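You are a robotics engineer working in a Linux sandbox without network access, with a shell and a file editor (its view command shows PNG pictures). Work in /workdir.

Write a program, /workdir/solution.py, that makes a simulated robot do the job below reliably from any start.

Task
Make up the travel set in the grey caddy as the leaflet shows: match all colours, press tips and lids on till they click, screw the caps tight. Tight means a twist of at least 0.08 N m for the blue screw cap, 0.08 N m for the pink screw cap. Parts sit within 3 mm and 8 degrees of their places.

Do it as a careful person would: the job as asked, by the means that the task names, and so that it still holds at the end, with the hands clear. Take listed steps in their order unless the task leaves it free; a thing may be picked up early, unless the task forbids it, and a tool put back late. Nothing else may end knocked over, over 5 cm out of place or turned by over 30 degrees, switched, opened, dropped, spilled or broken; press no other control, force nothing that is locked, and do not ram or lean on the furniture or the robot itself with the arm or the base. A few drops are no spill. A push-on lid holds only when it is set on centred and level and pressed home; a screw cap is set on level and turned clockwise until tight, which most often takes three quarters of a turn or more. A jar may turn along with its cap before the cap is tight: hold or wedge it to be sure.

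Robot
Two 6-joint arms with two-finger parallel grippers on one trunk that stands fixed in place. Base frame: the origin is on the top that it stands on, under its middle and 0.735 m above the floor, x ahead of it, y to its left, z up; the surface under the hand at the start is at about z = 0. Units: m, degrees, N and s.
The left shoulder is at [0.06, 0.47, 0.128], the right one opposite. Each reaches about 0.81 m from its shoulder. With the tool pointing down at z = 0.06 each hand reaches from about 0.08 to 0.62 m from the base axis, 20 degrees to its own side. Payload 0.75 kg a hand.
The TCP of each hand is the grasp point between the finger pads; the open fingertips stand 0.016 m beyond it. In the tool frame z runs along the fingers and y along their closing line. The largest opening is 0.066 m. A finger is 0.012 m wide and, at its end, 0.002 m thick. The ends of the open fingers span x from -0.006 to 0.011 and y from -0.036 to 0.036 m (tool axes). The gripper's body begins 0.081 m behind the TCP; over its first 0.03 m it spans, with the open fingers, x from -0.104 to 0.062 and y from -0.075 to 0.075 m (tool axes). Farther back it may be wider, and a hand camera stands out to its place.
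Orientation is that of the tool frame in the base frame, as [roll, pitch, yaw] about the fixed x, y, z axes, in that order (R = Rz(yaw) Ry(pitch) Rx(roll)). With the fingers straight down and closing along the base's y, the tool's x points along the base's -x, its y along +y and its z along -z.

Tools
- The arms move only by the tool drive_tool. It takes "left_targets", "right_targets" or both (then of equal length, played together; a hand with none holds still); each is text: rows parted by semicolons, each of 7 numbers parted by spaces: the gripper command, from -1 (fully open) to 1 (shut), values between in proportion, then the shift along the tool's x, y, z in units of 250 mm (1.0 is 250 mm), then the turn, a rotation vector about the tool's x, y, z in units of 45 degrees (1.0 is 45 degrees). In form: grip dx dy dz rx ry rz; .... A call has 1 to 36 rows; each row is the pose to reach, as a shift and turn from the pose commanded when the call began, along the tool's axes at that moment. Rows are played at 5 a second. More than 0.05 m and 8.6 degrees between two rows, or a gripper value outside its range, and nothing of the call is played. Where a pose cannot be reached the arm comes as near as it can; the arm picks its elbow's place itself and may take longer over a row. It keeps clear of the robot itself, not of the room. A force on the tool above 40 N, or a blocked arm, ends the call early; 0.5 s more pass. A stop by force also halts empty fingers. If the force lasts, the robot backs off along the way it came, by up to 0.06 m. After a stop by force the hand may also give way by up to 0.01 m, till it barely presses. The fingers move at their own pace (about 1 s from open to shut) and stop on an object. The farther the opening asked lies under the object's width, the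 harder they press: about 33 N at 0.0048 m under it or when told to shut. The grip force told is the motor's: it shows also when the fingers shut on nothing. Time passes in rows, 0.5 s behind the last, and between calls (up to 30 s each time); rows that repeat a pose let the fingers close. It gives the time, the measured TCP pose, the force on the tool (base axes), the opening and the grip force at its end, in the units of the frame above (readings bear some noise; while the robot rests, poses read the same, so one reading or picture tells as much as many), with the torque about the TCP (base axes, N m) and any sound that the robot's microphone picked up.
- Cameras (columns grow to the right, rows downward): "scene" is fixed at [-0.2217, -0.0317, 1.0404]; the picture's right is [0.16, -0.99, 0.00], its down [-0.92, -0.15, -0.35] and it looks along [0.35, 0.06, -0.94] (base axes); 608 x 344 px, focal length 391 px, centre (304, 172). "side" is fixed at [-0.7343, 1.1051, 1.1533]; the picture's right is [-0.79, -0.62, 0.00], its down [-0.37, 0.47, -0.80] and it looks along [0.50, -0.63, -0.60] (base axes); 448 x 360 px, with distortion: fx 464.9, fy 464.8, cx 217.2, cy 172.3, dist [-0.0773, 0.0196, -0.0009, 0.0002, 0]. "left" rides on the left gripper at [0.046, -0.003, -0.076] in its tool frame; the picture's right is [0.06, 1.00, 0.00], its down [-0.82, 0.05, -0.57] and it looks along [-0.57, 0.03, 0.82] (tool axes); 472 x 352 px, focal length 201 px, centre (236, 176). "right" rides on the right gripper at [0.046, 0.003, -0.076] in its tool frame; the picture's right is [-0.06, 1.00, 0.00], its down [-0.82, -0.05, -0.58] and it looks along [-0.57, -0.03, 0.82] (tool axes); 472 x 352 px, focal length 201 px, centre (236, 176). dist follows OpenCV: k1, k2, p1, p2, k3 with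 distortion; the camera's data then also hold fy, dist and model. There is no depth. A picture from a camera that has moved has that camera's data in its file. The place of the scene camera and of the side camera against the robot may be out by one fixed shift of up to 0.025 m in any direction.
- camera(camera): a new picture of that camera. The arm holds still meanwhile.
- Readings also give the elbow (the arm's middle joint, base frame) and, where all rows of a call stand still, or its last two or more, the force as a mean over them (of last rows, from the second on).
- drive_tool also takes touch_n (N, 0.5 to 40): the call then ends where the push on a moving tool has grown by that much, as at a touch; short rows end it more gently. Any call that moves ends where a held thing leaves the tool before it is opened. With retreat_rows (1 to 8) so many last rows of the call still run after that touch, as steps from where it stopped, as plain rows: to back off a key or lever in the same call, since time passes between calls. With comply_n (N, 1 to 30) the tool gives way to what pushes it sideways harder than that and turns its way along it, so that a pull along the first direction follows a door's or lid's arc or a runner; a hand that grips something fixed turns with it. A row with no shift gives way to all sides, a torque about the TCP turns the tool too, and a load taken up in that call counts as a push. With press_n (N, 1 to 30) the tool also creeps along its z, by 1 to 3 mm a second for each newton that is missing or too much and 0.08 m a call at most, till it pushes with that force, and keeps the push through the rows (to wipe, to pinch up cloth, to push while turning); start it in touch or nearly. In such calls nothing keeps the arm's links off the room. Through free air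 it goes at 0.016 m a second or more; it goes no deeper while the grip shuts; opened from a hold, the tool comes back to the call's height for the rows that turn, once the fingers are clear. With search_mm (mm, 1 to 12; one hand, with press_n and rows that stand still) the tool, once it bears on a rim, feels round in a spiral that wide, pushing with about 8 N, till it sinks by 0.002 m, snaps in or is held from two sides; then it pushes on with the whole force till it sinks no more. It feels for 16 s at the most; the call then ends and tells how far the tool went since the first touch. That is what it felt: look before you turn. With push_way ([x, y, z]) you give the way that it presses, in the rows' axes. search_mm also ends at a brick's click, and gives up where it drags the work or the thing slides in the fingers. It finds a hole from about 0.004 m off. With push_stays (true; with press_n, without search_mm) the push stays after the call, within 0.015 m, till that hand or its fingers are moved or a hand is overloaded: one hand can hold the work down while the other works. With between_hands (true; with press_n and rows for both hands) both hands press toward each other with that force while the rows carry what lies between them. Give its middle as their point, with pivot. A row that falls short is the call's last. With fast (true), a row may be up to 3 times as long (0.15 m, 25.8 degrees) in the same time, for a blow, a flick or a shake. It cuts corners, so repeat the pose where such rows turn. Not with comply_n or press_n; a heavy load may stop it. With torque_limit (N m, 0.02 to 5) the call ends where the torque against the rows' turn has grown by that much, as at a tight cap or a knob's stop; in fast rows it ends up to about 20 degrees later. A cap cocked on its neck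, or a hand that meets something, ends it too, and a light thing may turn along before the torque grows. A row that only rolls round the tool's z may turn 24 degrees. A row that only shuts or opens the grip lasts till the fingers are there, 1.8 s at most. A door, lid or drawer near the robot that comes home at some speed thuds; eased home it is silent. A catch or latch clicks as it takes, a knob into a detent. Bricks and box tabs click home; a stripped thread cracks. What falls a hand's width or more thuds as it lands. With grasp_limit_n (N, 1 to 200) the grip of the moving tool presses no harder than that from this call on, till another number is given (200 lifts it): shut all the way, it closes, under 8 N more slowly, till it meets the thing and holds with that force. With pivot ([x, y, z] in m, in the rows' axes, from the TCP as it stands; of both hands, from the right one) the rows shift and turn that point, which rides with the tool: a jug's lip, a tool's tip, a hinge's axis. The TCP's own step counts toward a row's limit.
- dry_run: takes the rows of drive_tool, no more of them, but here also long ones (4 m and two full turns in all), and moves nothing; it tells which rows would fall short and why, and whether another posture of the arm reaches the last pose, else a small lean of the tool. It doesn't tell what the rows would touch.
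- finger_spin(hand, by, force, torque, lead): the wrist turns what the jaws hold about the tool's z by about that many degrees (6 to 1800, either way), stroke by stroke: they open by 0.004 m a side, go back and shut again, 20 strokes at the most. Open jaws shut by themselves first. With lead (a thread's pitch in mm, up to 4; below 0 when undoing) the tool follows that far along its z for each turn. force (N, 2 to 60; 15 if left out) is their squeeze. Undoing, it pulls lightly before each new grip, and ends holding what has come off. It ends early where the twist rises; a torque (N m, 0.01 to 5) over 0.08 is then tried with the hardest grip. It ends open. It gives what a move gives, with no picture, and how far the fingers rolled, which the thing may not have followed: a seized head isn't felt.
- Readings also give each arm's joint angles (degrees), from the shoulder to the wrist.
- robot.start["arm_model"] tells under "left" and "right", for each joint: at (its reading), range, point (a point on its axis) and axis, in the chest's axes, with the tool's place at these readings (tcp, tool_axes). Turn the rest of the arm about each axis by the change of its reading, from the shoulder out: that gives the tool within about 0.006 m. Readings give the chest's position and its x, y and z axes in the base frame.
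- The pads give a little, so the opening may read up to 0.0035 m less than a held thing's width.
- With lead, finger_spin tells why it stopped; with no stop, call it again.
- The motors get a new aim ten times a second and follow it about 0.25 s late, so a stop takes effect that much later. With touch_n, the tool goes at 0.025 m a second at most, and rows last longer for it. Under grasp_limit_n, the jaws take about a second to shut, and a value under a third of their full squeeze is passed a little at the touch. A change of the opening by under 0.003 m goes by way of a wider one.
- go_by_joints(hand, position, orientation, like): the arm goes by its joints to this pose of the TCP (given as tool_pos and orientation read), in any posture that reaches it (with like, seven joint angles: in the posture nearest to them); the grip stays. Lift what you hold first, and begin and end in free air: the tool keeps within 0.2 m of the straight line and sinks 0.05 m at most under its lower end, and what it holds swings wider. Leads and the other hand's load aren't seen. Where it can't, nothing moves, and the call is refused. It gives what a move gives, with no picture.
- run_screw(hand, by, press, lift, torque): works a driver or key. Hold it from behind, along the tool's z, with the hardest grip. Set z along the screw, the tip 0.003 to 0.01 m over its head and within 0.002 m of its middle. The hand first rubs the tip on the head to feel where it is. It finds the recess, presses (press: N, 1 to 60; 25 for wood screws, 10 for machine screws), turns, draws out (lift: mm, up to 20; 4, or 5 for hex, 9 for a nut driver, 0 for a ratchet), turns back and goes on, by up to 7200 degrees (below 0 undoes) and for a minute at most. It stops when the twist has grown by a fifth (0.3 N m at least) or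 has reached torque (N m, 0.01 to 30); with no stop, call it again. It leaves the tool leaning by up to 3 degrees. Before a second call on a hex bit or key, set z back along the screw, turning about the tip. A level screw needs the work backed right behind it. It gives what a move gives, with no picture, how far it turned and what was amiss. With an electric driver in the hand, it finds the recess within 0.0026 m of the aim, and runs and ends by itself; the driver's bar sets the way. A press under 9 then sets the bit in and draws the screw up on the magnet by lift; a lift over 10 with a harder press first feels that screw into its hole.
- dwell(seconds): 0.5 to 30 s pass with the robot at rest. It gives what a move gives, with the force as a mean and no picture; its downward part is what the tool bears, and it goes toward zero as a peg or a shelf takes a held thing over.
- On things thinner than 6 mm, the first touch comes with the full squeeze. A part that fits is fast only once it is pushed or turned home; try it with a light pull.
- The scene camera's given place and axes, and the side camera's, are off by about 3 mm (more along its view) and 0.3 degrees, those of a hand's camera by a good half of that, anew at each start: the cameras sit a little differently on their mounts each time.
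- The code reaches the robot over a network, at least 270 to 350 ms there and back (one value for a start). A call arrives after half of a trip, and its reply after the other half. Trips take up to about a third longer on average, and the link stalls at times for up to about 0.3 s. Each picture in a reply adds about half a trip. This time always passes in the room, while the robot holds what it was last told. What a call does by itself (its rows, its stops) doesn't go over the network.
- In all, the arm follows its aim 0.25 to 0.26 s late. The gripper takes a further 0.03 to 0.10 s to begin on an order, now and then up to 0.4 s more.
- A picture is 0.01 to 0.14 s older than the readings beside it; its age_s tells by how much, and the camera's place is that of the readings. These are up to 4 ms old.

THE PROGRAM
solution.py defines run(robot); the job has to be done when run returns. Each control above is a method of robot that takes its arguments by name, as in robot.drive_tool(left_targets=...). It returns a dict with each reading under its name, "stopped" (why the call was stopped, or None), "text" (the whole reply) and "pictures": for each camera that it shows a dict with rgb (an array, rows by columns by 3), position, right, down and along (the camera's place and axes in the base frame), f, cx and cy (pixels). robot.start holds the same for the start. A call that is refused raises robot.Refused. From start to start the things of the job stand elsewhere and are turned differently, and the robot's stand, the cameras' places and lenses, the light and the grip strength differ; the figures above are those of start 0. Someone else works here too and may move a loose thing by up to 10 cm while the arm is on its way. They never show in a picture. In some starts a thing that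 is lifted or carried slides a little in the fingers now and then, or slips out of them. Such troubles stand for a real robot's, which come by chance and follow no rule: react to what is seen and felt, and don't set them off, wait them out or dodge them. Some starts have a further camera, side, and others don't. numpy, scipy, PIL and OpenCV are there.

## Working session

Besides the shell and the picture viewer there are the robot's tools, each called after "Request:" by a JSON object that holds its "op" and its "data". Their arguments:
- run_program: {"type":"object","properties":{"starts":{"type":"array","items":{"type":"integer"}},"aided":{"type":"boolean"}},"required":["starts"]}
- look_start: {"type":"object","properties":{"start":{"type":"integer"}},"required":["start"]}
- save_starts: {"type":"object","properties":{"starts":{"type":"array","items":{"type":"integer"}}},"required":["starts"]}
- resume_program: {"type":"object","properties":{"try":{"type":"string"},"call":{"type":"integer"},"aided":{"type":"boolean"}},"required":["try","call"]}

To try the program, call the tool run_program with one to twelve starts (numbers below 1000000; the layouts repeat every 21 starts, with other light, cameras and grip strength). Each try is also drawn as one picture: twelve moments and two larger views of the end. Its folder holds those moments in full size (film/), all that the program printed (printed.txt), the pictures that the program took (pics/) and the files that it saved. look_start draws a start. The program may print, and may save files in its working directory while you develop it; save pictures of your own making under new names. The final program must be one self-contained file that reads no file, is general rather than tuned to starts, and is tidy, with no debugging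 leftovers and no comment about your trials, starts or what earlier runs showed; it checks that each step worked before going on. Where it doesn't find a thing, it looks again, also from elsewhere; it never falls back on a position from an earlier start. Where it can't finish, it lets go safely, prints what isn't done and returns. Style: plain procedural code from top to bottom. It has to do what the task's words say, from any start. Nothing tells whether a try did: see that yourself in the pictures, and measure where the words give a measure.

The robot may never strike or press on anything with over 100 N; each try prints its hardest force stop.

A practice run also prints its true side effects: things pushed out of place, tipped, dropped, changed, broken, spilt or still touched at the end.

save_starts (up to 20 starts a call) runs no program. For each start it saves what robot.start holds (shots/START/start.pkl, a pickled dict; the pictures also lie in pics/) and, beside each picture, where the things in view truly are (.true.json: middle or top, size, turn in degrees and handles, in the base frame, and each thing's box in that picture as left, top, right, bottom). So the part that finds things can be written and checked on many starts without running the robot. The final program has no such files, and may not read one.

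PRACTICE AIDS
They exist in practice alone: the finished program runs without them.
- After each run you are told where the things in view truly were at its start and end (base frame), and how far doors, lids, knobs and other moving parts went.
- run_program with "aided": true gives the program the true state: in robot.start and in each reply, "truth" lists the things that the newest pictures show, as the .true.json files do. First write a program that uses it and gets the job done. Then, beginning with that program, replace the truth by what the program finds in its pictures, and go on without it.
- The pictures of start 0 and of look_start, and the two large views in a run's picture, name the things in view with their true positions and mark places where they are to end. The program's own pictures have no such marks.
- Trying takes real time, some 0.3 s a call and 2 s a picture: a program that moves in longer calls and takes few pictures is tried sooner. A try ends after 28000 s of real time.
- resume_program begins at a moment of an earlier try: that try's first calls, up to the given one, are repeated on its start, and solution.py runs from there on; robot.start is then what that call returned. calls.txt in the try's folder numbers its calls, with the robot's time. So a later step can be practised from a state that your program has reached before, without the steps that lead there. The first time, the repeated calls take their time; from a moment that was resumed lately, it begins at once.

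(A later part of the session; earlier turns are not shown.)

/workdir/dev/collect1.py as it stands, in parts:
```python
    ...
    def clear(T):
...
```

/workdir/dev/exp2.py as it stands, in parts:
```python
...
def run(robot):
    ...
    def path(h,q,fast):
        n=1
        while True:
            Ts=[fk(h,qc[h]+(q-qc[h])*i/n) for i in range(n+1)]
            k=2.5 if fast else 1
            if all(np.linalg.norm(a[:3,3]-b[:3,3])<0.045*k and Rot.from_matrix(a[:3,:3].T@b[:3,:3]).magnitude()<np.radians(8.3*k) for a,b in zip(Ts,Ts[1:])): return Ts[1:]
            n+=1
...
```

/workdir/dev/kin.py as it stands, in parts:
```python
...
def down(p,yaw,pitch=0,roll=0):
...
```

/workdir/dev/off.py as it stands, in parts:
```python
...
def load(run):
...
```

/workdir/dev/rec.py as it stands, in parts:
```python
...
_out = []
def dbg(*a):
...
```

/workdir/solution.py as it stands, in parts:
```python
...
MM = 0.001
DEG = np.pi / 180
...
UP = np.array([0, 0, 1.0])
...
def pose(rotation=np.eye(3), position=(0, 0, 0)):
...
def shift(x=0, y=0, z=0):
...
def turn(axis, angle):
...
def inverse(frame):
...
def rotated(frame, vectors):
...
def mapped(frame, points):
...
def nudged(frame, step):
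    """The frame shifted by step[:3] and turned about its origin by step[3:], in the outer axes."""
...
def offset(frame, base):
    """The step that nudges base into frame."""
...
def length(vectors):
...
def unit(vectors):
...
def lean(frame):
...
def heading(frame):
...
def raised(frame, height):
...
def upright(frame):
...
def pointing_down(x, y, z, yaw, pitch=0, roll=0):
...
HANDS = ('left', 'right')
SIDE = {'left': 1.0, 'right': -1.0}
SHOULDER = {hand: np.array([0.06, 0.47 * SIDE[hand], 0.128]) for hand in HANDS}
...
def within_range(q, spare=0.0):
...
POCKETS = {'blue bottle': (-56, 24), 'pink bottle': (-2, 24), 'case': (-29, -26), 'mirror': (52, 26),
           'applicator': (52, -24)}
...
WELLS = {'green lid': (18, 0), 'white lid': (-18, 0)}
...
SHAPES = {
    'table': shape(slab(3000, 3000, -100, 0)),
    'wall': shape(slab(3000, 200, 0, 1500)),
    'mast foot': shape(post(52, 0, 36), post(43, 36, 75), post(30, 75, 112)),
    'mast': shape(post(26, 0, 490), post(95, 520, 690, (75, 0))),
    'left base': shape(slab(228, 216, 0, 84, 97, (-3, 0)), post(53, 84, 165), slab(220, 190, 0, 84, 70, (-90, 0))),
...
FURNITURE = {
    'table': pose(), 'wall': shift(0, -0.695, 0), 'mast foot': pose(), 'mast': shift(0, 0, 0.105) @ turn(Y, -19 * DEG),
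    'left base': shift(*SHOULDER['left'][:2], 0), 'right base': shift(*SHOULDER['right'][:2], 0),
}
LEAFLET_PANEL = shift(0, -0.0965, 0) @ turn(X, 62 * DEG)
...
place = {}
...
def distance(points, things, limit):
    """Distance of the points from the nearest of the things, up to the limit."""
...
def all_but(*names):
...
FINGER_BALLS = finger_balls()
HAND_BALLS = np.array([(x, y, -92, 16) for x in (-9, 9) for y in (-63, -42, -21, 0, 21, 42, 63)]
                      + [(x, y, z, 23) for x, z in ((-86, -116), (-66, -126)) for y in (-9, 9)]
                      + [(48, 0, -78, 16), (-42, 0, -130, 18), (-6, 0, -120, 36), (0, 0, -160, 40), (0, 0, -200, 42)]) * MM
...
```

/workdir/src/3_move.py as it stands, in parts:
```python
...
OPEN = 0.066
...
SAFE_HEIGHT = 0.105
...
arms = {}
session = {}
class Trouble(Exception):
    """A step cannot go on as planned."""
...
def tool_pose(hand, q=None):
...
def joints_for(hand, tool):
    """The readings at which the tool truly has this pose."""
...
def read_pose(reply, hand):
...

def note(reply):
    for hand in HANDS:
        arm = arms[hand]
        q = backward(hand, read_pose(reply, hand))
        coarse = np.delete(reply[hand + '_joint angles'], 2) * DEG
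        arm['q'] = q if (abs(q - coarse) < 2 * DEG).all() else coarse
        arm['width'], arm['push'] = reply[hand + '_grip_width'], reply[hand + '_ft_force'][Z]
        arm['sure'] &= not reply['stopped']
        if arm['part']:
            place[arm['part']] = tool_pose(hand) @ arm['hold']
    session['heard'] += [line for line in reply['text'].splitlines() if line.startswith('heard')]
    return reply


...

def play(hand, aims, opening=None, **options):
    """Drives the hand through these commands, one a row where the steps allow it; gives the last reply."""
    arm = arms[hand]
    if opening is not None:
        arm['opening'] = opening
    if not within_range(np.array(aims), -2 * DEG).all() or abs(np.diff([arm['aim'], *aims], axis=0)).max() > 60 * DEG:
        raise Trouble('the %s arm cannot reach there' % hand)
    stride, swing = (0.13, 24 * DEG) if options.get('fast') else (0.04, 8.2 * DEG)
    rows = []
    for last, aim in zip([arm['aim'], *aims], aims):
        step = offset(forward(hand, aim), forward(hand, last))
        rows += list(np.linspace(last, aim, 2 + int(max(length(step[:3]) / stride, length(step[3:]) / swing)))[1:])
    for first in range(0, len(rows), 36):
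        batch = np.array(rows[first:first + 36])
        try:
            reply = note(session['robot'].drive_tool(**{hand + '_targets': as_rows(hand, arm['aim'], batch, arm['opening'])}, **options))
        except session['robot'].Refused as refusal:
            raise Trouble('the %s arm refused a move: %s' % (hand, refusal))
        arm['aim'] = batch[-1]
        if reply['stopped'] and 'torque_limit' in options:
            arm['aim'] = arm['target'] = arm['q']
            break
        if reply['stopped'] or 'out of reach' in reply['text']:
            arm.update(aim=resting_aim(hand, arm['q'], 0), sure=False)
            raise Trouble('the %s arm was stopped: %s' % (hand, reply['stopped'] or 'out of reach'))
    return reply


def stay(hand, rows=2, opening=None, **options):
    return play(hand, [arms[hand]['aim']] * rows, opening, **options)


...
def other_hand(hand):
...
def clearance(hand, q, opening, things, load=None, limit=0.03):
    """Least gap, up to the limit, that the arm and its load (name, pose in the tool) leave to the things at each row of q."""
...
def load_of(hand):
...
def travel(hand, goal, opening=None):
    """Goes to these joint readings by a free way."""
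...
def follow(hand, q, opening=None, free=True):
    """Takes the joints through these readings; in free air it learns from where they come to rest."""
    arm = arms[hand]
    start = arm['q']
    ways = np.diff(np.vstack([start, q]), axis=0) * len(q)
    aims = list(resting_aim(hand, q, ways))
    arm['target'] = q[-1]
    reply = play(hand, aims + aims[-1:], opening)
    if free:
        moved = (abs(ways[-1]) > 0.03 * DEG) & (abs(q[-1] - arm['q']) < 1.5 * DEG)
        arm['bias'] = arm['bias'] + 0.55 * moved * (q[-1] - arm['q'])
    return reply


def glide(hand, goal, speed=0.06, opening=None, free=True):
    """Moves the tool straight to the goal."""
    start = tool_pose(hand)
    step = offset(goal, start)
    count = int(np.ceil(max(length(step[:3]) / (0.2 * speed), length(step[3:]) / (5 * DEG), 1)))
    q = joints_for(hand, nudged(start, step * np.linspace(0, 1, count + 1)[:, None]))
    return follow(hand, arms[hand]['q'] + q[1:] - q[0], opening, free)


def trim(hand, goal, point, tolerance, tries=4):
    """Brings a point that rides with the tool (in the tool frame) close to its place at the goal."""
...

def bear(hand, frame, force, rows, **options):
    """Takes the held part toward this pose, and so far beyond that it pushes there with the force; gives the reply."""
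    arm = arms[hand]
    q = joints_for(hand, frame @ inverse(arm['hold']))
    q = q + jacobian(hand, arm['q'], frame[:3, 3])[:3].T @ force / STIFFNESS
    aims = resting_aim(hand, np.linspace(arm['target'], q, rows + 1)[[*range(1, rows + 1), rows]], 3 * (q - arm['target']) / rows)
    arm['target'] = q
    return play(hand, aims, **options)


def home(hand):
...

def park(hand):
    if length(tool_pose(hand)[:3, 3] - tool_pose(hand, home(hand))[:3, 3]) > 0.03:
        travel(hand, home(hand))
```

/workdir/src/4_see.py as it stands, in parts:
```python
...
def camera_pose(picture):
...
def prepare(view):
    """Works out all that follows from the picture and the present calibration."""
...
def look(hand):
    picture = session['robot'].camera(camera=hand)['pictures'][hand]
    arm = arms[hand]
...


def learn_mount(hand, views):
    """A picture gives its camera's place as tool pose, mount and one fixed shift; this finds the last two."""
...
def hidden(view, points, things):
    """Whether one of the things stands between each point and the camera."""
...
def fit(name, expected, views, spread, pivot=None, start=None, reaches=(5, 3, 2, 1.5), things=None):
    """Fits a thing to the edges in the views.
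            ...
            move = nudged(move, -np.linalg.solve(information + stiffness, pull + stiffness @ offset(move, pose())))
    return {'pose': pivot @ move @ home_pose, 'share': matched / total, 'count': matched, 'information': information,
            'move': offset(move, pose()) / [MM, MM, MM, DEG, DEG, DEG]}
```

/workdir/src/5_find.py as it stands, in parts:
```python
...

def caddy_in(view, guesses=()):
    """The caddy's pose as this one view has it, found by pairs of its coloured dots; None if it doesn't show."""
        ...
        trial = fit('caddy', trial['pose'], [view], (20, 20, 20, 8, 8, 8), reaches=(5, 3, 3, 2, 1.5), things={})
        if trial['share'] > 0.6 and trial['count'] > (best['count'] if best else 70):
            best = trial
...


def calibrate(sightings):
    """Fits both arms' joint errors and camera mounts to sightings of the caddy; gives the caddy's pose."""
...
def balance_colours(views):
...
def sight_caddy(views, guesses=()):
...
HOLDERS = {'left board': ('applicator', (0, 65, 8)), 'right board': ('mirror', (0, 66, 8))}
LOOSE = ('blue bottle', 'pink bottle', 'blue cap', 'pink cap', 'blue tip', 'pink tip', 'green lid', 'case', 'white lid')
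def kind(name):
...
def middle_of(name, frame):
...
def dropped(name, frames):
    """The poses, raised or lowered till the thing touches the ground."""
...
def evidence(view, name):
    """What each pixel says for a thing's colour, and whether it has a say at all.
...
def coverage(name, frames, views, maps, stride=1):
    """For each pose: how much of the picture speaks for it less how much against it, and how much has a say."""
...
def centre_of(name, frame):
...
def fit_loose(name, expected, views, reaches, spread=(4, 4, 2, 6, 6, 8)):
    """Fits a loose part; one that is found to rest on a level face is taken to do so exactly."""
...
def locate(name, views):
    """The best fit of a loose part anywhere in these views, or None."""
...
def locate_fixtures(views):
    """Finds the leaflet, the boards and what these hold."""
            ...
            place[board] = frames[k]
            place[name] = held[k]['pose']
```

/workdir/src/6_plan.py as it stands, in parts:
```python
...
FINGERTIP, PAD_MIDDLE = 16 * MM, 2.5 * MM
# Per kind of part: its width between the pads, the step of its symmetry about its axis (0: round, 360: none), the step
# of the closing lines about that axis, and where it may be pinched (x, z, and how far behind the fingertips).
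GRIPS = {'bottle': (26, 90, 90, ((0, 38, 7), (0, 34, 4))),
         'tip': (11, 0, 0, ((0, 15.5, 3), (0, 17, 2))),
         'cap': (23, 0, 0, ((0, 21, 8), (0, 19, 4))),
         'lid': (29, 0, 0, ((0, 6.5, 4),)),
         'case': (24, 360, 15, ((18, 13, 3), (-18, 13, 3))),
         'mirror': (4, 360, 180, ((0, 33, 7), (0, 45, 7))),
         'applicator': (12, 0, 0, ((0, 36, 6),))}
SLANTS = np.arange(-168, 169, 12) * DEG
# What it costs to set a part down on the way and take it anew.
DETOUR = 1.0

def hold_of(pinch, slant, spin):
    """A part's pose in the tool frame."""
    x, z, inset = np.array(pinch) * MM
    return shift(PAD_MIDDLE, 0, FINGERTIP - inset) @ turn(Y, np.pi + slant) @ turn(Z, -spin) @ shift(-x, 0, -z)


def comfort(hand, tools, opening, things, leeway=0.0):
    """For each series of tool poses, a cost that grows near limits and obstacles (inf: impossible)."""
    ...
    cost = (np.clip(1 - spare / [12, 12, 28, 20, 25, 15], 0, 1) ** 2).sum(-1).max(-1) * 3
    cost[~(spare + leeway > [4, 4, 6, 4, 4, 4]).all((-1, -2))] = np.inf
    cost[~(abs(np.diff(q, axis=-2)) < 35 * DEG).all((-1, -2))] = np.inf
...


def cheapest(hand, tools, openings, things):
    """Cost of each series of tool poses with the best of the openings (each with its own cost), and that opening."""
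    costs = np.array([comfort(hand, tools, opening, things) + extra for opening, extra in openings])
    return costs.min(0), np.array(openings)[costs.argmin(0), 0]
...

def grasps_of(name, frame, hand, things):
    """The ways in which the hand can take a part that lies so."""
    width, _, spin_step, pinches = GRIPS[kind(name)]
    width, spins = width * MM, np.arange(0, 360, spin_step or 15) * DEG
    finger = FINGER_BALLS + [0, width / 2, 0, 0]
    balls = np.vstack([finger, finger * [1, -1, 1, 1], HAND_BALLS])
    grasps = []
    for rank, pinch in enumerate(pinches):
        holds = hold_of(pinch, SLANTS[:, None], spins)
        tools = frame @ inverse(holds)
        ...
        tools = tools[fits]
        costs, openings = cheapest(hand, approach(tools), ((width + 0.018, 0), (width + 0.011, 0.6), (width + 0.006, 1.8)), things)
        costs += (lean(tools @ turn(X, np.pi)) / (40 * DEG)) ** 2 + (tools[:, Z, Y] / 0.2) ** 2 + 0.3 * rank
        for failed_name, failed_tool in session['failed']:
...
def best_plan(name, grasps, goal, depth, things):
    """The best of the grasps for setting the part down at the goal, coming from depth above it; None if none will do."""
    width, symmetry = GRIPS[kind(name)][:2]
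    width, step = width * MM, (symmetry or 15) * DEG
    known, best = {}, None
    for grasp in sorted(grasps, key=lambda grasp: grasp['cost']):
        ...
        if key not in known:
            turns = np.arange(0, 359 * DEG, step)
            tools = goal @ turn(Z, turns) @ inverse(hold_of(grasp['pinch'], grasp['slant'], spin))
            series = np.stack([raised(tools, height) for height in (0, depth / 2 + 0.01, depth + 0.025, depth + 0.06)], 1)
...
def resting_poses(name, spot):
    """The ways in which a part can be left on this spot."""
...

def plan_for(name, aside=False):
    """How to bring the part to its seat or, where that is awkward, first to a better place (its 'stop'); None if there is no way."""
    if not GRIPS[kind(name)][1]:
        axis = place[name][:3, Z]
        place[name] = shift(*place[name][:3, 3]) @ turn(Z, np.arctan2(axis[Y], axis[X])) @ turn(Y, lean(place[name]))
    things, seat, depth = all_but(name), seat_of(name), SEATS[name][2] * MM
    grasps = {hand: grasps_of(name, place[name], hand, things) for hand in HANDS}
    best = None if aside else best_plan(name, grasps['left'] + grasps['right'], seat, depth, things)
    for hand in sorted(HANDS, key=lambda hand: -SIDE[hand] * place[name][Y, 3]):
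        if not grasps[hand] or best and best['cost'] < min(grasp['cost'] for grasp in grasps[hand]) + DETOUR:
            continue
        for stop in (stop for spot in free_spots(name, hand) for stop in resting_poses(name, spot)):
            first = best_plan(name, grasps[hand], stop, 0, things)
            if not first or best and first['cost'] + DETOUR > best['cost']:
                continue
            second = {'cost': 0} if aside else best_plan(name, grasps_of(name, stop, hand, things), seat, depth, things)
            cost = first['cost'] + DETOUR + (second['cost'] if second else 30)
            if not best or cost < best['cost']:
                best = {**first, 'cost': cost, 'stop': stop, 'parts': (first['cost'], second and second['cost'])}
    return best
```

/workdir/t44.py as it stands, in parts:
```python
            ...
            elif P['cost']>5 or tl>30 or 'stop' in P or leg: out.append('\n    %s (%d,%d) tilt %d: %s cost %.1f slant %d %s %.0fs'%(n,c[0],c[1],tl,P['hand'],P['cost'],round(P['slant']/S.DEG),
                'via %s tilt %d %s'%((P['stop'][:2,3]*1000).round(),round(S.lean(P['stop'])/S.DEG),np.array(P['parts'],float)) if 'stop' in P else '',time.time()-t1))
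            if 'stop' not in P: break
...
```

```bash
cd /workdir && cp -r src /tmp/src_bak2 && python - <<'EOF'
import re
def sub(path, old, new, count=1):
    s=open(path).read()
    assert s.count(old)>=1, (path, old)
    assert count!=1 or s.count(old)==1, (path, old, s.count(old))
    open(path,'w').write(s.replace(old,new))
# ---- moving
p='src/3_move.py'
sub(p,"""        arm['width'], arm['push'] = reply[hand + '_grip_width'], reply[hand + '_ft_force'][Z]
""","""        arm['width'], arm['push'] = reply[hand + '_grip_width'], reply[hand + '_ft_force'][Z]
        arm['twist'] = -read_pose(reply, hand)[:3, Z] @ reply[hand + '_torque']
""")
sub(p,"""    session['heard'] += [line for line in reply['text'].splitlines() if line.startswith('heard')]
    return reply
""","""    return listen(reply)
""")
sub(p,"""def note(reply):
""","""def listen(reply):
    session['heard'] += ''.join(line for line in reply['text'].splitlines() if line.startswith('heard'))
    return reply


def note(reply):
""")
sub(p,"""        if reply['stopped'] and 'torque_limit' in options:
            arm['aim'] = arm['target'] = arm['q']
            break
""","")
sub(p,"""            raise Trouble('the %s arm was stopped: %s' % (hand, reply['stopped'] or 'out of reach'))
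    return reply
""","""            raise Trouble('the %s arm was stopped: %s' % (hand, reply['stopped'] or 'out of reach'))
        if arm['part'] and not holding(hand):
            raise Trouble('the %s has slipped out' % arm['part'])
""")
sub(p,"""def play(hand, aims, opening=None, **options):
    \"\"\"Drives the hand through these commands, one a row where the steps allow it; gives the last reply.\"\"\"
""","""def holding(hand):
    return arms[hand]['width'] > 0.4 * arms[hand]['grip']


def play(hand, aims, opening=None, fast=False):
    \"\"\"Drives the hand through these commands, one a row where the steps allow it.\"\"\"
""")
sub(p,"if options.get('fast') else","if fast else")
sub(p,"arm['opening'])}, **options))","arm['opening'])}, fast=fast))")
sub(p,"""def stay(hand, rows=2, opening=None, **options):
    return play(hand, [arms[hand]['aim']] * rows, opening, **options)
""","""def stay(hand, opening=None):
    play(hand, [arms[hand]['aim']], opening)
""")
sub(p,"    reply = play(hand, aims + aims[-1:], opening)\n","    play(hand, aims + aims[-1:], opening)\n")
sub(p,"""        arm['bias'] = arm['bias'] + 0.55 * moved * (q[-1] - arm['q'])
    return reply
""","""        arm['bias'] = arm['bias'] + 0.55 * moved * (q[-1] - arm['q'])
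""")
sub(p,"    return follow(hand, arms[hand]['q'] + q[1:] - q[0], opening, free)","    follow(hand, arms[hand]['q'] + q[1:] - q[0], opening, free)")
sub(p,"""def bear(hand, frame, force, rows, **options):
    \"\"\"Takes the held part toward this pose, and so far beyond that it pushes there with the force; gives the reply.\"\"\"
""","""def bear(hand, frame, force, rows):
    \"\"\"Takes the held part toward this pose, and so far beyond that it pushes there with the force.\"\"\"
""")
sub(p,"    return play(hand, aims, **options)\n","    play(hand, aims)\n")
# ---- seeing
p='src/4_see.py'
sub(p,"picture = session['robot'].camera(camera=hand)['pictures'][hand]","picture = listen(session['robot'].camera(camera=hand))['pictures'][hand]")
sub(p,"'count': matched, 'information'","'count': matched, 'total': total, 'information'")
p='src/5_find.py'
sub(p,"def caddy_in(view, guesses=()):","def caddy_in(view, guesses=(), least=0.6):")
sub(p,"if trial['share'] > 0.6 and trial['count'] > (best['count'] if best else 70):","if trial['share'] > least and trial['count'] > (best['count'] if best else 70):")
# ---- planning
p='src/6_plan.py'
s=open(p).read()
a=s.index("# Per kind of part: its width between the pads");b=s.index("SLANTS =")
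s=s[:a]+'''ROUND, SQUARE = tuple(range(0, 360, 15)), (0, 90, 180, 270)
# Where each kind of part may be pinched: x, z, how far behind the fingertips, the width there, and the closing lines about its axis.
PINCHES = {'bottle': ((0, 38, 7, 26, SQUARE), (0, 34, 4, 26, SQUARE)),
           'tip': ((0, 15.5, 3, 11, ROUND), (0, 17, 2, 11, ROUND), (0, 8, 4, 14.5, ROUND)),
           'cap': ((0, 21, 8, 23, ROUND), (0, 19, 4, 23, ROUND)),
           'lid': ((0, 6.5, 4, 29, ROUND),),
           'case': ((18, 13, 3, 24, ROUND), (-18, 13, 3, 24, ROUND)),
           'mirror': ((0, 33, 7, 4, (0, 180)), (0, 45, 7, 4, (0, 180)), (0, 38, -1, 48, (90, 270))),
           'applicator': ((0, 36, 6, 12, ROUND), (0, 36, 2, 12, ROUND))}
# The turn about its axis that leaves a part as it was; those not named are round.
SYMMETRY = {'bottle': 90, 'case': 360, 'mirror': 360}
'''+s[b:]
open(p,'w').write(s)
sub(p,"DETOUR = 1.0","DETOUR = 2.0")
sub(p,"x, z, inset = np.array(pinch) * MM","x, z, inset = np.array(pinch[:3]) * MM")
sub(p,"(spare + leeway > [4, 4, 6, 4, 4, 4])","(spare + leeway / 2 > [4, 4, 6, 4, 4, 4])")
sub(p,"def cheapest(hand, tools, openings, things):","def cheapest(hand, tools, openings, things, leeway=0.0):")
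sub(p,"comfort(hand, tools, opening, things) + extra","comfort(hand, tools, opening, things, leeway) + extra")
sub(p,'''def grasps_of(name, frame, hand, things):
    """The ways in which the hand can take a part that lies so."""
    width, _, spin_step, pinches = GRIPS[kind(name)]
    width, spins = width * MM, np.arange(0, 360, spin_step or 15) * DEG
    finger = FINGER_BALLS + [0, width / 2, 0, 0]
    balls = np.vstack([finger, finger * [1, -1, 1, 1], HAND_BALLS])
    grasps = []
    for rank, pinch in enumerate(pinches):
''','''def grasps_of(name, frame, hand, things, leeway=0.0):
    """The ways in which the hand can take a part that lies so."""
    grasps = []
    for rank, pinch in enumerate(PINCHES[kind(name)]):
        width, spins = pinch[3] * MM, np.array(pinch[4]) * DEG
        finger = FINGER_BALLS + [0, width / 2, 0, 0]
        balls = np.vstack([finger, finger * [1, -1, 1, 1], HAND_BALLS])
''')
sub(p,"(width + 0.006, 1.8)), things)","(width + 0.006, 1.8)), things, leeway)")
sub(p,"(tools[:, Z, Y] / 0.2) ** 2 + 0.3 * rank","(tools[:, Z, Y] / 0.2) ** 2 + 0.3 * rank ** 3")
sub(p,'''    width, symmetry = GRIPS[kind(name)][:2]
    width, step = width * MM, (symmetry or 15) * DEG
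''','''    step = SYMMETRY.get(kind(name), 15) * DEG
''')
sub(p,"            turns = np.arange(0, 359 * DEG, step)\n","            width, turns = grasp['pinch'][3] * MM, np.arange(0, 359 * DEG, step)\n")
s=open(p).read()
s=s[:s.index("def plan_for(")]+'''def plan_for(name, aside=False):
    """How to bring the part to its seat or, where that is awkward, first to a better place (its 'stop'); None if there is no way."""
    if kind(name) not in SYMMETRY:
        axis = place[name][:3, Z]
        place[name] = shift(*place[name][:3, 3]) @ turn(Z, np.arctan2(axis[Y], axis[X])) @ turn(Y, lean(place[name]))
    things, detour = all_but(name), DETOUR * (1 + 2 * session['moved'].count(name))
    seat, depth = None if aside else seat_of(name), SEATS[name][2] * MM
    for leeway in (0, 2, 4.5):
        grasps = {hand: grasps_of(name, place[name], hand, things, leeway) for hand in HANDS}
        best = None if aside else best_plan(name, grasps['left'] + grasps['right'], seat, depth, things)
        for hand in sorted(HANDS, key=lambda hand: -SIDE[hand] * place[name][Y, 3]):
            if not grasps[hand] or best and best['cost'] < min(grasp['cost'] for grasp in grasps[hand]) + detour:
                continue
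            for stop in (stop for spot in free_spots(name, hand) for stop in resting_poses(name, spot)):
                first = best_plan(name, grasps[hand], stop, 0, things)
                if not first or best and first['cost'] + detour > best['cost']:
                    continue
                second = {'cost': 0} if aside else best_plan(name, grasps_of(name, stop, hand, things), seat, depth, things)
                cost = first['cost'] + detour + (second['cost'] if second else 30)
                if not best or cost < best['cost']:
                    best = {**first, 'cost': cost, 'stop': stop}
        if best:
            return best
    return None


def overhead(hand, tool, opening):
    """Joint angles above this tool pose: clear of any part, as far as the arm can rise there."""
    low = clearance(hand, joints_for(hand, tool), opening, {'table': pose()}, load_of(hand), SAFE_HEIGHT)[0]
    tools = raised(tool, (SAFE_HEIGHT - low) * np.linspace(1, 0, 6))
    good = np.isfinite(comfort(hand, tools[:, None], opening, all_but(arms[hand]['part'])))
    return joints_for(hand, tools[good.argmax() if good.any() else -1])


def viewpoints(point, taken):
    """Hands and joint angles for a look at the point; the best come first, and differ most from the views taken."""
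    yaw, pitch, roll = np.mgrid[0:360:30, -25:26:25, -25:26:25].reshape(3, -1)
    tools = pointing_down(*point, yaw, pitch, roll) @ shift(0.026, 0, -0.14)
    tools = raised(tools, np.maximum(SAFE_HEIGHT + 0.025 - tools[:, Z, 3], 0))
    options = []
    for hand in HANDS:
        q, cameras = joints_for(hand, tools), tools @ arms[hand]['mount']
        costs = comfort(hand, tools[:, None], OPEN, place) + 0.3 * abs(q - arms[hand]['q']).max(1) + (not parked(other_hand(hand)))
        for view in taken:
            costs += 3 * np.exp(-(length(cameras[:, :3, 3] - view['camera'][:3, 3]) / 0.1) ** 2)
        for k in np.flatnonzero(np.isfinite(costs)):
            options.append((costs[k] + 5 * hidden({'camera': cameras[k]}, point[None] + 0.03 * UP, all_but(*SEATS))[0], hand, q[k]))
    return [option[1:] for option in sorted(options, key=lambda option: option[0])]
'''
open(p,'w').write(s)
sub('src/3_move.py','''def park(hand):
    if length(tool_pose(hand)[:3, 3] - tool_pose(hand, home(hand))[:3, 3]) > 0.03:
        travel(hand, home(hand))''','''def parked(hand):
    return length(tool_pose(hand)[:3, 3] - tool_pose(hand, home(hand))[:3, 3]) < 0.05


def park(hand):
    if not parked(hand):
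        travel(hand, home(hand))''')
EOF
cat > src/7_handle.py <<'EOF'


# ---------------------------------------------------------------- keeping track

# Per part: what it goes into or onto, where it sits there, and how far that lies under the mouth.
SEATS = {'blue bottle': ('caddy', (*POCKETS['blue bottle'], 8), 20), 'pink bottle': ('caddy', (*POCKETS['pink bottle'], 8), 20),
         'blue tip': ('blue bottle', (0, 0, 59), 7), 'pink tip': ('pink bottle', (0, 0, 59), 7),
         'blue cap': ('blue bottle', (0, 0, 55), 13.5), 'pink cap': ('pink bottle', (0, 0, 55), 13.5),
         'case': ('caddy', (*POCKETS['case'], 22), 6),
         'green lid': ('case', (*WELLS['green lid'], 9), 8), 'white lid': ('case', (*WELLS['white lid'], 9), 8),
         'mirror': ('caddy', (*POCKETS['mirror'], 10), 18), 'applicator': ('caddy', (*POCKETS['applicator'], 8), 20)}
SNAPPING = ('tip', 'lid')
SEARCH_GRID = np.mgrid[0:0.37:0.18, -0.425:0.43:0.17, 0:1].reshape(3, -1).T

# How each part stands: 'lost', 'loose', 'started' (in its seat, but not home or not fast) or 'done'.
status = {}


def seat_of(name):
    host, spot, _ = SEATS[name]
    return place[host] @ shift(*np.array(spot) * MM)


def turn_in_seat(name):
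    """The nearest turn about its axis with which the part fits its seat."""
    angle, step = heading(inverse(seat_of(name)) @ place[name]), SYMMETRY.get(kind(name), 0) * DEG
    return np.round(angle / step) * step if step else angle


def move_with_riders(name, frame):
    for rider, (host, _, _) in SEATS.items():
        if host == name and status[rider] in ('started', 'done'):
            move_with_riders(rider, frame @ inverse(place[name]) @ place[rider])
    place[name] = pose(Rotation.from_matrix(frame[:3, :3]).as_matrix(), frame[:3, 3])


def refit_caddy(view):
    """Finds the caddy again, near its place or wherever it has got to; tells whether it showed."""
    before = place['caddy']
    for afar in (False, True):
        if afar:
            found = caddy_in(view, least=0.35)
            if not found:
                break
            move_with_riders('caddy', found['pose'])
        level = upright(raised(place['caddy'], -place['caddy'][Z, 3]))
        found = fit('caddy', level, [view], (3, 3, 1, 0.4, 0.4, 2), start=place['caddy'], reaches=(8, 5, 3, 2, 1.5))
        dbg('  caddy', afar, found['share'], found['count'], found['move'])
        if found['share'] > 0.55 and found['count'] > 40:
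            move_with_riders('caddy', found['pose'])
            return True
    move_with_riders('caddy', before)
    return False


def sight_seat(name, view):
    """Finds the caddy and, within the play of its pocket, what the part goes onto; tells whether they showed."""
    host = SEATS[name][0]
    if not refit_caddy(view):
        return False
    if host != 'caddy':
        found = fit(host, seat_of(host) @ turn(Z, turn_in_seat(host)), [view], (0.25, 0.25, 0.1, 0.5, 0.5, 0.5), reaches=(4, 3, 2, 1.5))
        dbg('  host', host, found['share'], found['count'], found['move'])
        move_with_riders(host, found['pose'])
    return True


def height_in_seat(name, view):
    """How far above home the part stands in its seat; None if it doesn't show there."""
    if status.get(SEATS[name][0], 'done') != 'done' or not sight_seat(name, view):
        return None
    seat = seat_of(name) @ turn(Z, turn_in_seat(name) if name in place else 0)
    trials = [fit(name, raised(seat, height * MM), [view], (0.4, 0.4, 1.5, 0.7, 0.7, 0.6), reaches=(3, 2, 1.5))
              for height in np.arange(0, 0.75 * SEATS[name][2], 3)]
    found = max(trials, key=lambda trial: trial['count'])
    free = fit(name, found['pose'], [view], (3, 3, 3, 6, 6, 6), centre_of(name, found['pose']), reaches=(6, 4, 3, 2, 1.5))
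    gain, area = coverage(name, found['pose'], [view], [evidence(view, name)])
    dbg('  in seat', name, found['share'], found['count'], 'free', free['count'], free['move'], 'filled', gain / (area + 1e-6), offset(found['pose'], seat) / [MM, MM, MM, DEG, DEG, DEG])
    if found['share'] < 0.4 or found['count'] < 8 or free['count'] > 1.4 * found['count'] + 8:
        return None
    move_with_riders(name, found['pose'])
    return found['pose'][Z, 3] - seat[Z, 3]


def judge(name, view):
    """Sets the part's status if it shows in its seat; tells whether it does."""
    height = height_in_seat(name, view)
    if height is not None:
        home_will_do = kind(name) not in ('cap', *SNAPPING)
        status[name] = 'done' if name in session['fast'] or home_will_do and height < 2 * MM else 'started'
    return height is not None


def convincing(found):
    return bool(found) and found['share'] > 0.5 and found['filled'] > 0.35 and found['count'] > 12


def review(name, view):
    """Brings a loose part's place up to date as far as this view shows it; tells whether it lay as thought."""
    frames = shift(*np.mgrid[-10:11:2, -10:11:2, 0:1].reshape(3, -1) * MM) @ place[name]
    starts = place[name], frames[coverage(name, frames, [view], [evidence(view, name)], 3)[0].argmax()]
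    trials = [fit(name, frame, [view], (3, 3, 1, 0.5, 0.5, 2), centre_of(name, frame), reaches=(4, 3, 2, 1.5)) for frame in starts]
    found = max(trials, key=lambda trial: trial['count'])
    dbg('  review', name, found['share'], found['count'], offset(found['pose'], place[name])[:3] / MM)
    if trials[0]['total'] < 12:
        return True
    if found['share'] > 0.45:
        place[name] = found['pose']
        return True
    found = locate(name, [view])
    if convincing(found):
        place[name] = found['pose']
    else:
        status[name] = 'lost'
    return False


def review_around(point, view):
    """Reviews the loose parts near the point; tells whether they all lay as thought."""
    held = arms[view['hand']]['part']
    near = [name for name in SEATS if status[name] == 'loose' and name != held and length((place[name][:3, 3] - point)[:2]) < 0.13]
    return all([review(name, view) for name in near])


def refit_held(hand, view):
    """Notices where the part has slid in the fingers."""
    arm = arms[hand]
    name, expected = arm['part'], view['tool'] @ arm['anchor']
    pivot = view['tool'] @ shift(PAD_MIDDLE, 0, 0.011)
    best = fit(name, expected, [view], (0.3, 0.2, 0.1, 0.1, 0.2, 0.3), pivot, reaches=(2, 1.5))
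    starts = [expected]
    if best['share'] < 0.55:
        starts += [pivot @ shift(z=slide * MM) @ turn(Y, swing * DEG) @ inverse(pivot) @ expected for slide in (0, 4, 8) for swing in (-12, 0, 12)]
    slid = max((fit(name, expected, [view], (2, 0.2, 4, 0.2, 6, 2), pivot, start, (7, 5, 3, 2, 1.5)) for start in starts), key=lambda trial: trial['count'])
    dbg('  held', name, best['share'], best['count'], best['move'], 'or', slid['count'], slid['move'])
    if slid['count'] > 1.35 * best['count'] + 8:
        dbg('  SLID')
        best, arm['anchor'] = slid, inverse(view['tool']) @ slid['pose']
    place[name], arm['hold'] = best['pose'], inverse(view['tool']) @ best['pose']


def look_at(point, taken):
    """A new view of the point, or None if no hand gets there."""
    for hand, q in viewpoints(point, taken)[:4]:
        try:
            park(other_hand(hand))
            travel(hand, q, OPEN)
            stay(hand)
            return look(hand)
        except Trouble:
            continue
    return None


def hunt(name):
    """Looks for a lost part from several sides: first round where it last was, then all over the table."""
    last = middle_of(name, dropped(name, place[name])) if name in place else place['caddy'][:3, 3]
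    points = [last] * 3 + sorted(SEARCH_GRID, key=lambda point: length(point - last))
    views, checked = [], [last]
    while points:
        point = points.pop(0)
        view = look_at(point, views)
        if not view:
            continue
        views.append(view)
        if length(point - place['caddy'][:3, 3]) < 0.15 and judge(name, view):
            return
        review_around(point, view)
        found = locate(name, views)
        dbg('  hunt', name, point / MM, found and (middle_of(name, found['pose']) / MM, found['share'], found['filled'], found['count'], found['views']))
        if convincing(found) and found['views'] > 1:
            place[name], status[name] = found['pose'], 'loose'
            session['fast'].discard(name)
            return
        if found and found['share'] > 0.35 and length(middle_of(name, found['pose']) - checked).min() > 0.03:
            checked.append(middle_of(name, found['pose']))
            points[:0] = checked[-1:] * 2
    raise Trouble('the %s is not to be seen' % name)


# ---------------------------------------------------------------- handling parts

# Per kind of part, on its way in: its tilt, how far its low edge starts short of the wall, how far that edge stands out,
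# the push against the wall, how deep it is led then, and the least depth at which it is truly in.
ENTRIES = {'bottle': (9, 2.2, 16, 1.0, 5, 15), 'tip': (13, 1.6, 4.2, 0.7, 5, 3), 'cap': (5, -1.2, 11, 0.5, 8, 4.7),
           'case': (7, 2.5, 33, 1.0, 5, 3.3), 'lid': (7, -2, 14.5, 0.9, 5, 3.5),
           'mirror': (13, 2, 18.4, 0.6, 5, 10), 'applicator': (12, 2, 5.9, 0.8, 5, 13)}
ENTRY_UNITS = np.array([DEG, MM, MM, 1, MM, MM])
CAP_PINCH, CAP_OPENING, CAP_STEP = (-2.5, 21, 8, 23), 0.034, 24 * DEG
# A cap is tight when it resists by this much more than it does while running down its thread.
TIGHT_TWIST = 0.095


def grasp_pose(name, plan):
    return place[name] @ inverse(hold_of(plan['pinch'], plan['slant'], plan['spin']))


def between_pads(name, hold, plan):
    """A part's pose in the tool once the pads have squared it up."""
    pinch = np.array([plan['pinch'][0], 0, plan['pinch'][1]]) * MM
    own = rotated(inverse(hold), [0, 1, 0]) * [1, 1, 0]
    if kind(name) in ('bottle', 'mirror'):
        own = np.round(own)
    twist = np.cross(rotated(hold, unit(own)), [0, 1, 0])
    return nudged(hold @ shift(*pinch), np.r_[0, -mapped(hold, pinch)[Y], 0, twist]) @ shift(*-pinch)


def sight_part(name, views):
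    """Finds the part again in the close views on the way to it."""
    if status[name] == 'started':
        seen = height_in_seat(name, views[-1]) is not None or len(views) > 1
    else:
        found = fit_loose(name, place[name], views, (7, 5, 3, 2, 1.5))
        dbg('  loose', name, found['share'], found['count'], offset(found['pose'], place[name]) / [MM, MM, MM, DEG, DEG, DEG], 'tilt', lean(found['pose']) / DEG)
        seen = found['share'] > 0.4
        place[name] = found['pose'] if seen else place[name]
    if not seen:
        status[name] = 'lost'
        raise Trouble('the %s is not where it was' % name)


def shut_on(name, plan):
    hand = plan['hand']
    arm = arms[hand]
    stay(hand, 0.0)
    dbg('  gripped', arm['width'] / MM)
    if not -4 < arm['width'] / MM - plan['pinch'][3] < 1.5 or arm['width'] < 0.3 * MM:
        status[name] = 'lost'
        session['failed'].append((name, tool_pose(hand)))
        raise Trouble('the fingers have missed the %s' % name)
    hold = between_pads(name, inverse(tool_pose(hand)) @ place[name], plan)
    dbg('  hold', offset(hold, hold_of(plan['pinch'], plan['slant'], plan['spin'])) / [MM, MM, MM, DEG, DEG, DEG])
    arm.update(part=name, hold=hold, anchor=hold, grip=arm['width'], origin=place[name])


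def grip(name, plan):
    """Closes in on the part, looking again at each stage, and shuts the fingers on it."""
    hand, planned = plan['hand'], grasp_pose(name, plan)
    park(other_hand(hand))
    travel(hand, overhead(hand, planned @ shift(z=-0.04), plan['opening']), plan['opening'])
    view = look(hand)
    if length(place[name][:3, 3] - place['caddy'][:3, 3]) < 0.14:
        refit_caddy(view)
    if not review_around(place[name][:3, 3], view):
        raise Trouble('things near the %s have moved' % name)
    travel(hand, joints_for(hand, grasp_pose(name, plan) @ shift(z=-0.04)))
    views = []
    for back in (0.016, 0):
        views.append(look(hand))
        sight_part(name, views)
        change = offset(grasp_pose(name, plan), planned)
        if length(change[:3]) > 0.015 or length(change[3:]) > 12 * DEG:
            raise Trouble('the %s lies otherwise than it seemed' % name)
        glide(hand, grasp_pose(name, plan) @ shift(z=-back))
    trim(hand, grasp_pose(name, plan), [PAD_MIDDLE, 0, 0.012], 0.9 * MM, 3)
    sight_part(name, views + [look(hand)])
    shut_on(name, plan)


def open_up(hand, opening):
    follow(hand, arms[hand]['q'][None], free=False)
    arms[hand]['part'] = None
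    stay(hand, opening)


def let_go(hand, opening):
    open_up(hand, opening)
    glide(hand, raised(tool_pose(hand), 0.04))


def set_down(hand, goal):
    """Leaves the held part at the goal."""
    arm = arms[hand]
    name = arm['part']
    travel(hand, overhead(hand, raised(goal, 0.025) @ inverse(arm['hold']), arm['width']))
    view = look(hand)
    refit_held(hand, view)
    if not review_around(goal[:3, 3], view) and distance(mapped(goal, SHAPES[name]['hull']), all_but(name, 'table', *HOLDERS), 0.02).min() < 0.02:
        raise Trouble('the place for the %s is taken' % name)
    travel(hand, joints_for(hand, raised(goal, 0.025) @ inverse(arm['hold'])))
    glide(hand, raised(goal, 0.004) @ inverse(arm['hold']), 0.04)
    for level in (0, -1.5, -3):
        bear(hand, raised(goal, level * MM), -UP, 2)
        dbg('  down', offset(place[name], goal) / [MM, MM, MM, DEG, DEG, DEG], arm['push'])
        if arm['push'] > 2.5:
            break
    let_go(hand, min(arm['width'] + 0.012, OPEN))
    place[name] = goal
    review(name, look(hand))


def mouth_of(name, plan):
    return seat_of(name) @ shift(z=SEATS[name][2] * MM) @ turn(Z, plan['turn'])


def sunk(name):
    return seat_of(name)[Z, 3] + SEATS[name][2] * MM - place[name][Z, 3]


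def leaning(mouth, way, back, height, tilt):
    return nudged(mouth, np.r_[height * UP - back * way, tilt * np.cross(UP, way)])


def outward(hand, point):
    """The level direction in which the arm is stiffest."""
    return unit((point - SHOULDER[hand]) * [1, 1, 0])


def ways_in(name, plan):
    """Directions in which the part may lean on its way in, the best first."""
    hand, mouth = plan['hand'], mouth_of(name, plan)
    tilt, back = (ENTRIES[kind(name)] * ENTRY_UNITS)[:2]
    stiff = outward(hand, mouth[:3, 3])
    if kind(name) in SYMMETRY:
        ways = rotated(turn(Z, np.arange(45, 360, 90) * DEG), mouth[:3, X])
    else:
        ways = rotated(turn(Z, np.arange(0, 360, 30) * DEG), stiff)
    tools = np.array([[leaning(mouth, way, back, height, tilt) for height in (0.001, 0.02)] for way in ways]) @ inverse(arms[hand]['hold'])
    costs = comfort(hand, tools, arms[hand]['width'], all_but(name), 3) + 2 * (1 - abs(ways @ stiff)) - 0.3 * ways @ stiff * np.sign(back)
    if not np.isfinite(costs).any():
        raise Trouble('the %s cannot go in as it is held' % name)
    return ways[np.argsort(costs)[:np.isfinite(costs).sum()]]


def hover(name, plan, way, height):
    """The tool pose that holds the part's low edge this high over the mouth."""
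    tilt, back, reach = (ENTRIES[kind(name)] * ENTRY_UNITS)[:3]
    return leaning(mouth_of(name, plan), way, back, reach * np.sin(tilt) + height, tilt) @ inverse(arms[plan['hand']]['hold'])


def sight_work(hand):
    """Looks at the held part and at its seat."""
    view = look(hand)
    refit_held(hand, view)
    if not sight_seat(arms[hand]['part'], view):
        raise Trouble('the caddy does not show')


def lead_in(name, plan, way):
    """Dips the part's low edge into the mouth, slides it to the wall, and straightens it on the way down."""
    hand, mouth = plan['hand'], mouth_of(name, plan)
    tilt, back, _, strength, depth, _ = ENTRIES[kind(name)] * ENTRY_UNITS
    slide, stiff = way * np.sign(back), outward(hand, mouth[:3, 3])
    push = strength * (slide + 1.2 * stiff * (slide @ stiff))
    dbg('  hover', rel(name, plan, way))
    for level in np.array([0, -1.5, -3]) * MM:
        bear(hand, leaning(mouth, way, back, level, tilt), -2 * UP, 2 if level else 3)
        dbg('  dip', rel(name, plan, way), arms[hand]['push'])
        if arms[hand]['push'] > 2.4:
            break
    bear(hand, leaning(mouth, way, 0, level, tilt), push - 2 * UP, 4)
    dbg('  slide', rel(name, plan, way), arms[hand]['push'])
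    bear(hand, raised(mouth, level - 0.001), push - 2.5 * UP, 5)
    dbg('  straight', rel(name, plan, way), arms[hand]['push'])
    bear(hand, raised(mouth, -depth), 0.2 * push - UP, 3)
    dbg('  sink', rel(name, plan, way), arms[hand]['push'])


def lower(name, plan):
    """Takes the part on down toward its seat till it meets resistance."""
    hand, depth = plan['hand'], SEATS[name][2] * MM
    for level in np.r_[np.arange(sunk(name) + 0.005, depth - 0.002, 0.005), depth]:
        if kind(name) in ('cap', *SNAPPING) or arms[hand]['push'] > 6:
            break
        bear(hand, raised(mouth_of(name, plan), -level), -(3 if level == depth else 1) * UP, 2)
        dbg('  lower', rel(name, plan), arms[hand]['push'])


def insert(name, plan):
    """Brings the held part over its seat and into it."""
    hand = plan['hand']
    arm = arms[hand]
    over_nozzle = 0.017 * (kind(name) == 'cap')
    travel(hand, overhead(hand, hover(name, plan, ways_in(name, plan)[0], 0.022 + over_nozzle), arm['width']))
    before = place['caddy']
    sight_work(hand)
    if length(place['caddy'][:3, 3] - before[:3, 3]) > 0.012:
        travel(hand, overhead(hand, hover(name, plan, ways_in(name, plan)[0], 0.022 + over_nozzle), arm['width']))
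        sight_work(hand)
    ways = ways_in(name, plan)
    dbg('  way', ways[0], outward(hand, seat_of(name)[:3, 3]))
    if sunk(name) < -0.04 - over_nozzle:
        travel(hand, joints_for(hand, hover(name, plan, ways[0], 0.02 + over_nozzle)))
    if over_nozzle:
        trim(hand, hover(name, plan, ways[0], over_nozzle + 0.004), arm['hold'][:3, 3], 1.2 * MM)
    for attempt in range(5):
        way = ways[attempt // 2 % len(ways)]
        glide(hand, hover(name, plan, way, 0.005), 0.04)
        sight_work(hand)
        trim(hand, hover(name, plan, way, 0.004 if over_nozzle else 0.003), arm['hold'][:3, 3], 0.9 * MM)
        lead_in(name, plan, way)
        if sunk(name) > 2.5 * MM:
            lower(name, plan)
        if sunk(name) > ENTRIES[kind(name)][5] * MM or 'snap' in session['heard']:
            return
        glide(hand, raised(tool_pose(hand), max(sunk(name), 0) + 0.005))
    raise Trouble('the %s does not go in' % name)


def press_home(name, plan):
    """Presses a tip or lid till it clicks, lets go of the part and looks how it stands."""
    hand = plan['hand']
    status[name] = 'started'
    for force in (7, 12, 18, 24, 29):
        if kind(name) in SNAPPING and 'snap' not in session['heard']:
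            bear(hand, raised(mouth_of(name, plan), -sunk(name)), -force * UP, 3)
            dbg('  press', force, rel(name, plan), arms[hand]['push'])
    if kind(name) in SNAPPING and 'snap' in session['heard']:
        session['fast'].add(name)
    let_go(hand, plan['release'])
    if not judge(name, look(hand)):
        status[name] = 'done' if name in session['fast'] else 'lost'


def deliver(name, aside=False):
    """Takes a loose part to its seat, or to a better place."""
    plan = plan_for(name, aside)
    dbg('PLAN', name, plan and {key: value for key, value in plan.items() if key != 'pinch'}, plan and plan['pinch'][:4], 'from', middle_of(name, place[name]) / MM, lean(place[name]) / DEG)
    if not plan:
        raise Trouble('no hand can take the %s' % name)
    hand = plan['hand']
    grip(name, plan)
    session['failed'].append((name, tool_pose(hand)))
    glide(hand, raised(tool_pose(hand), 0.03))
    refit_held(hand, look(hand))
    session['heard'] = ''
    if 'stop' in plan:
        session['moved'].append(name)
        set_down(hand, plan['stop'] @ turn(Z, plan['turn']))
    else:
        insert(name, plan)
        press_home(name, plan)


def push_again(name):
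    """Grips a part that has stuck on its way in and pushes it on; if that fails, it is to be put in anew."""
    grasps = [grasp for hand in HANDS for grasp in grasps_of(name, place[name], hand, all_but(name), 2)]
    if not grasps:
        raise Trouble('no hand can take the %s' % name)
    plan = min(grasps, key=lambda grasp: grasp['cost'])
    grip(name, plan)
    plan.update(turn=turn_in_seat(name), release=plan['opening'])
    session['heard'] = ''
    lower(name, plan)
    press_home(name, plan)
    if status[name] == 'started':
        status[name] = 'loose'


def free_arc(name):
    """The hand that can turn the cap farthest in one stroke, the cap's heading at the start, and the number of steps."""
    hold, best = hold_of(CAP_PINCH, 0, 0), (None, 0, 0)
    for hand in sorted(HANDS, key=parked):
        q = np.tile(joints_for(hand, upright(place[name]) @ inverse(hold)), (27, 1))
        q[:, 5] = -SIDE[hand] * np.linspace(-13, 13, 27) * CAP_STEP / 2
        tools = tool_pose(hand, q)
        good = comfort(hand, np.stack([tools, raised(tools, 0.04)], 1), CAP_OPENING, all_but(name, name.replace('cap', 'tip'))) < 5
        for first in np.flatnonzero(good):
            steps = (np.r_[good[first:], False].argmin() - 1) // 2
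            if steps > best[2] + 2 * (best[0] not in (None, hand)):
                best = hand, heading(tools[first] @ hold), steps
    return best


def twist_by(hand, axis, angle):
    """Turns the held cap clockwise about this upright axis while pressing it down."""
    cap = place[arms[hand]['part']]
    bear(hand, shift(*axis[:2], cap[Z, 3]) @ turn(Z, heading(cap) - angle), -5 * UP, int(np.ceil(abs(angle) / (8.1 * DEG))))
    dbg('  twist', heading(cap) / DEG, (place[arms[hand]['part']][:3, 3] - axis) / MM, arms[hand]['twist'], arms[hand]['push'], arms[hand]['width'] / MM)


def stroke(hand, steps, twists):
    """Turns the held cap on by so many steps; tells whether it has come tight."""
    arm = arms[hand]
    axis = place[arm['part']][:3, 3]
    for _ in range(steps):
        twist_by(hand, axis, CAP_STEP)
        tight = np.median(twists) + TIGHT_TWIST
        if arm['twist'] > tight - 0.02:
            twist_by(hand, axis, CAP_STEP / 3)
            if arm['twist'] > tight:
                return True
        twists.append(arm['twist'])
        if length((place[arm['part']][:3, 3] - axis)[:2]) > 0.004 or not within_range(arm['q'] + [0, 0, 0, 0, 0, -SIDE[hand] * 1.5 * CAP_STEP]):
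            break
    return False


def screw(name):
    """Turns a cap that sits on its neck, stroke by stroke, till it is tight."""
    hand, first, steps = free_arc(name)
    dbg('SCREW', name, hand, first / DEG, steps)
    if not hand:
        raise Trouble('no hand can turn the %s' % name)
    plan = {'hand': hand, 'pinch': CAP_PINCH, 'slant': 0, 'spin': 0, 'opening': CAP_OPENING}
    arm, twists = arms[hand], [0.06]
    place[name] = shift(*place[name][:3, 3]) @ turn(Z, first)
    grip(name, plan)
    for _ in range(int(np.ceil(60 / steps))):
        axis, start = place[name][:2, 3], arm['q'][5]
        tight = stroke(hand, steps, twists)
        if tight:
            break
        open_up(hand, CAP_OPENING)
        place[name] = shift(*axis, place[name][Z, 3]) @ turn(Z, first)
        play(hand, [np.r_[arm['aim'][:5], start]] * 2, fast=True)
        glide(hand, grasp_pose(name, plan))
        trim(hand, grasp_pose(name, plan), [0, 0, 0.012], 0.9 * MM, 3)
        shut_on(name, plan)
    let_go(hand, CAP_OPENING)
    height = height_in_seat(name, look(hand))
    dbg('  tight', tight, height)
    if height is None:
        status[name] = 'lost'
    if not tight or height is not None and height > 2.5 * MM:
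        raise Trouble('the %s does not come tight' % name)
    session['fast'].add(name)
    status[name] = 'done'


def recover(hand):
    """Frees the hand after a trouble; a loose part that it still holds goes back to where it came from."""
    arm = arms[hand]
    name = arm['part']
    if name and status[name] == 'loose' and holding(hand):
        for back in (True, False):
            try:
                glide(hand, raised(tool_pose(hand), 0.03 * back))
                return set_down(hand, arm['origin'] if back else dropped(name, place[name]))
            except Trouble as trouble:
                dbg('  while putting back:', trouble)
                if not arm['part'] or not holding(hand):
                    break
    if name:
        status[name] = 'lost'
        place[name] = place[name] if holding(hand) else dropped(name, place[name])
    try:
        if arm['part'] or arm['opening'] == 0:
            arm['part'] = None
            stay(hand, min(arm['width'] + 0.012, OPEN))
        low = clearance(hand, arm['q'], arm['width'], {'table': pose()}, None, SAFE_HEIGHT)[0]
        if low < SAFE_HEIGHT - 0.01:
            glide(hand, raised(tool_pose(hand), min(SAFE_HEIGHT - low, 0.04)))
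    except Trouble as trouble:
        print(trouble)
EOF
cat > src/9_run.py <<'EOF'


# ---------------------------------------------------------------- the job

# Tool poses of the right hand (x, y, z, yaw, pitch, roll) that show the table, and the caddy from all sides.
SURVEY = ((0.11, -0.17, 0.18, -30, 10, -20), (0.15, 0, 0.16, -30, -20, -10), (0.11, -0.11, 0.16, 75, -20, -20),
          (0.14, -0.22, 0.16, 75, 20, 30), (0.15, -0.06, 0.15, 180, -10, 0), (0.21, -0.08, 0.17, 165, -30, -30),
          (0.26, -0.26, 0.24, 165, 30, 20))
# The leaflet's steps.
STEPS = (('blue bottle', 'pink bottle'), ('blue tip', 'pink tip'), ('blue cap', 'pink cap'), ('case',),
         ('green lid', 'white lid'), ('mirror',), ('applicator',))


def begin(robot):
    session.clear()
    session.update(robot=robot, heard='', failed=[], moved=[], fast=set())
    status.update(dict.fromkeys(SEATS, 'lost'))
    place.clear()
    place.update(FURNITURE, leaflet=shift(0.355, 0, 0) @ turn(Z, -90 * DEG) @ LEAFLET_PANEL)
    for hand in HANDS:
        picture = robot.start['pictures'].get(hand) or robot.camera(camera=hand)['pictures'][hand]
        mount = inverse(read_pose(robot.start, hand)) @ camera_pose(picture)
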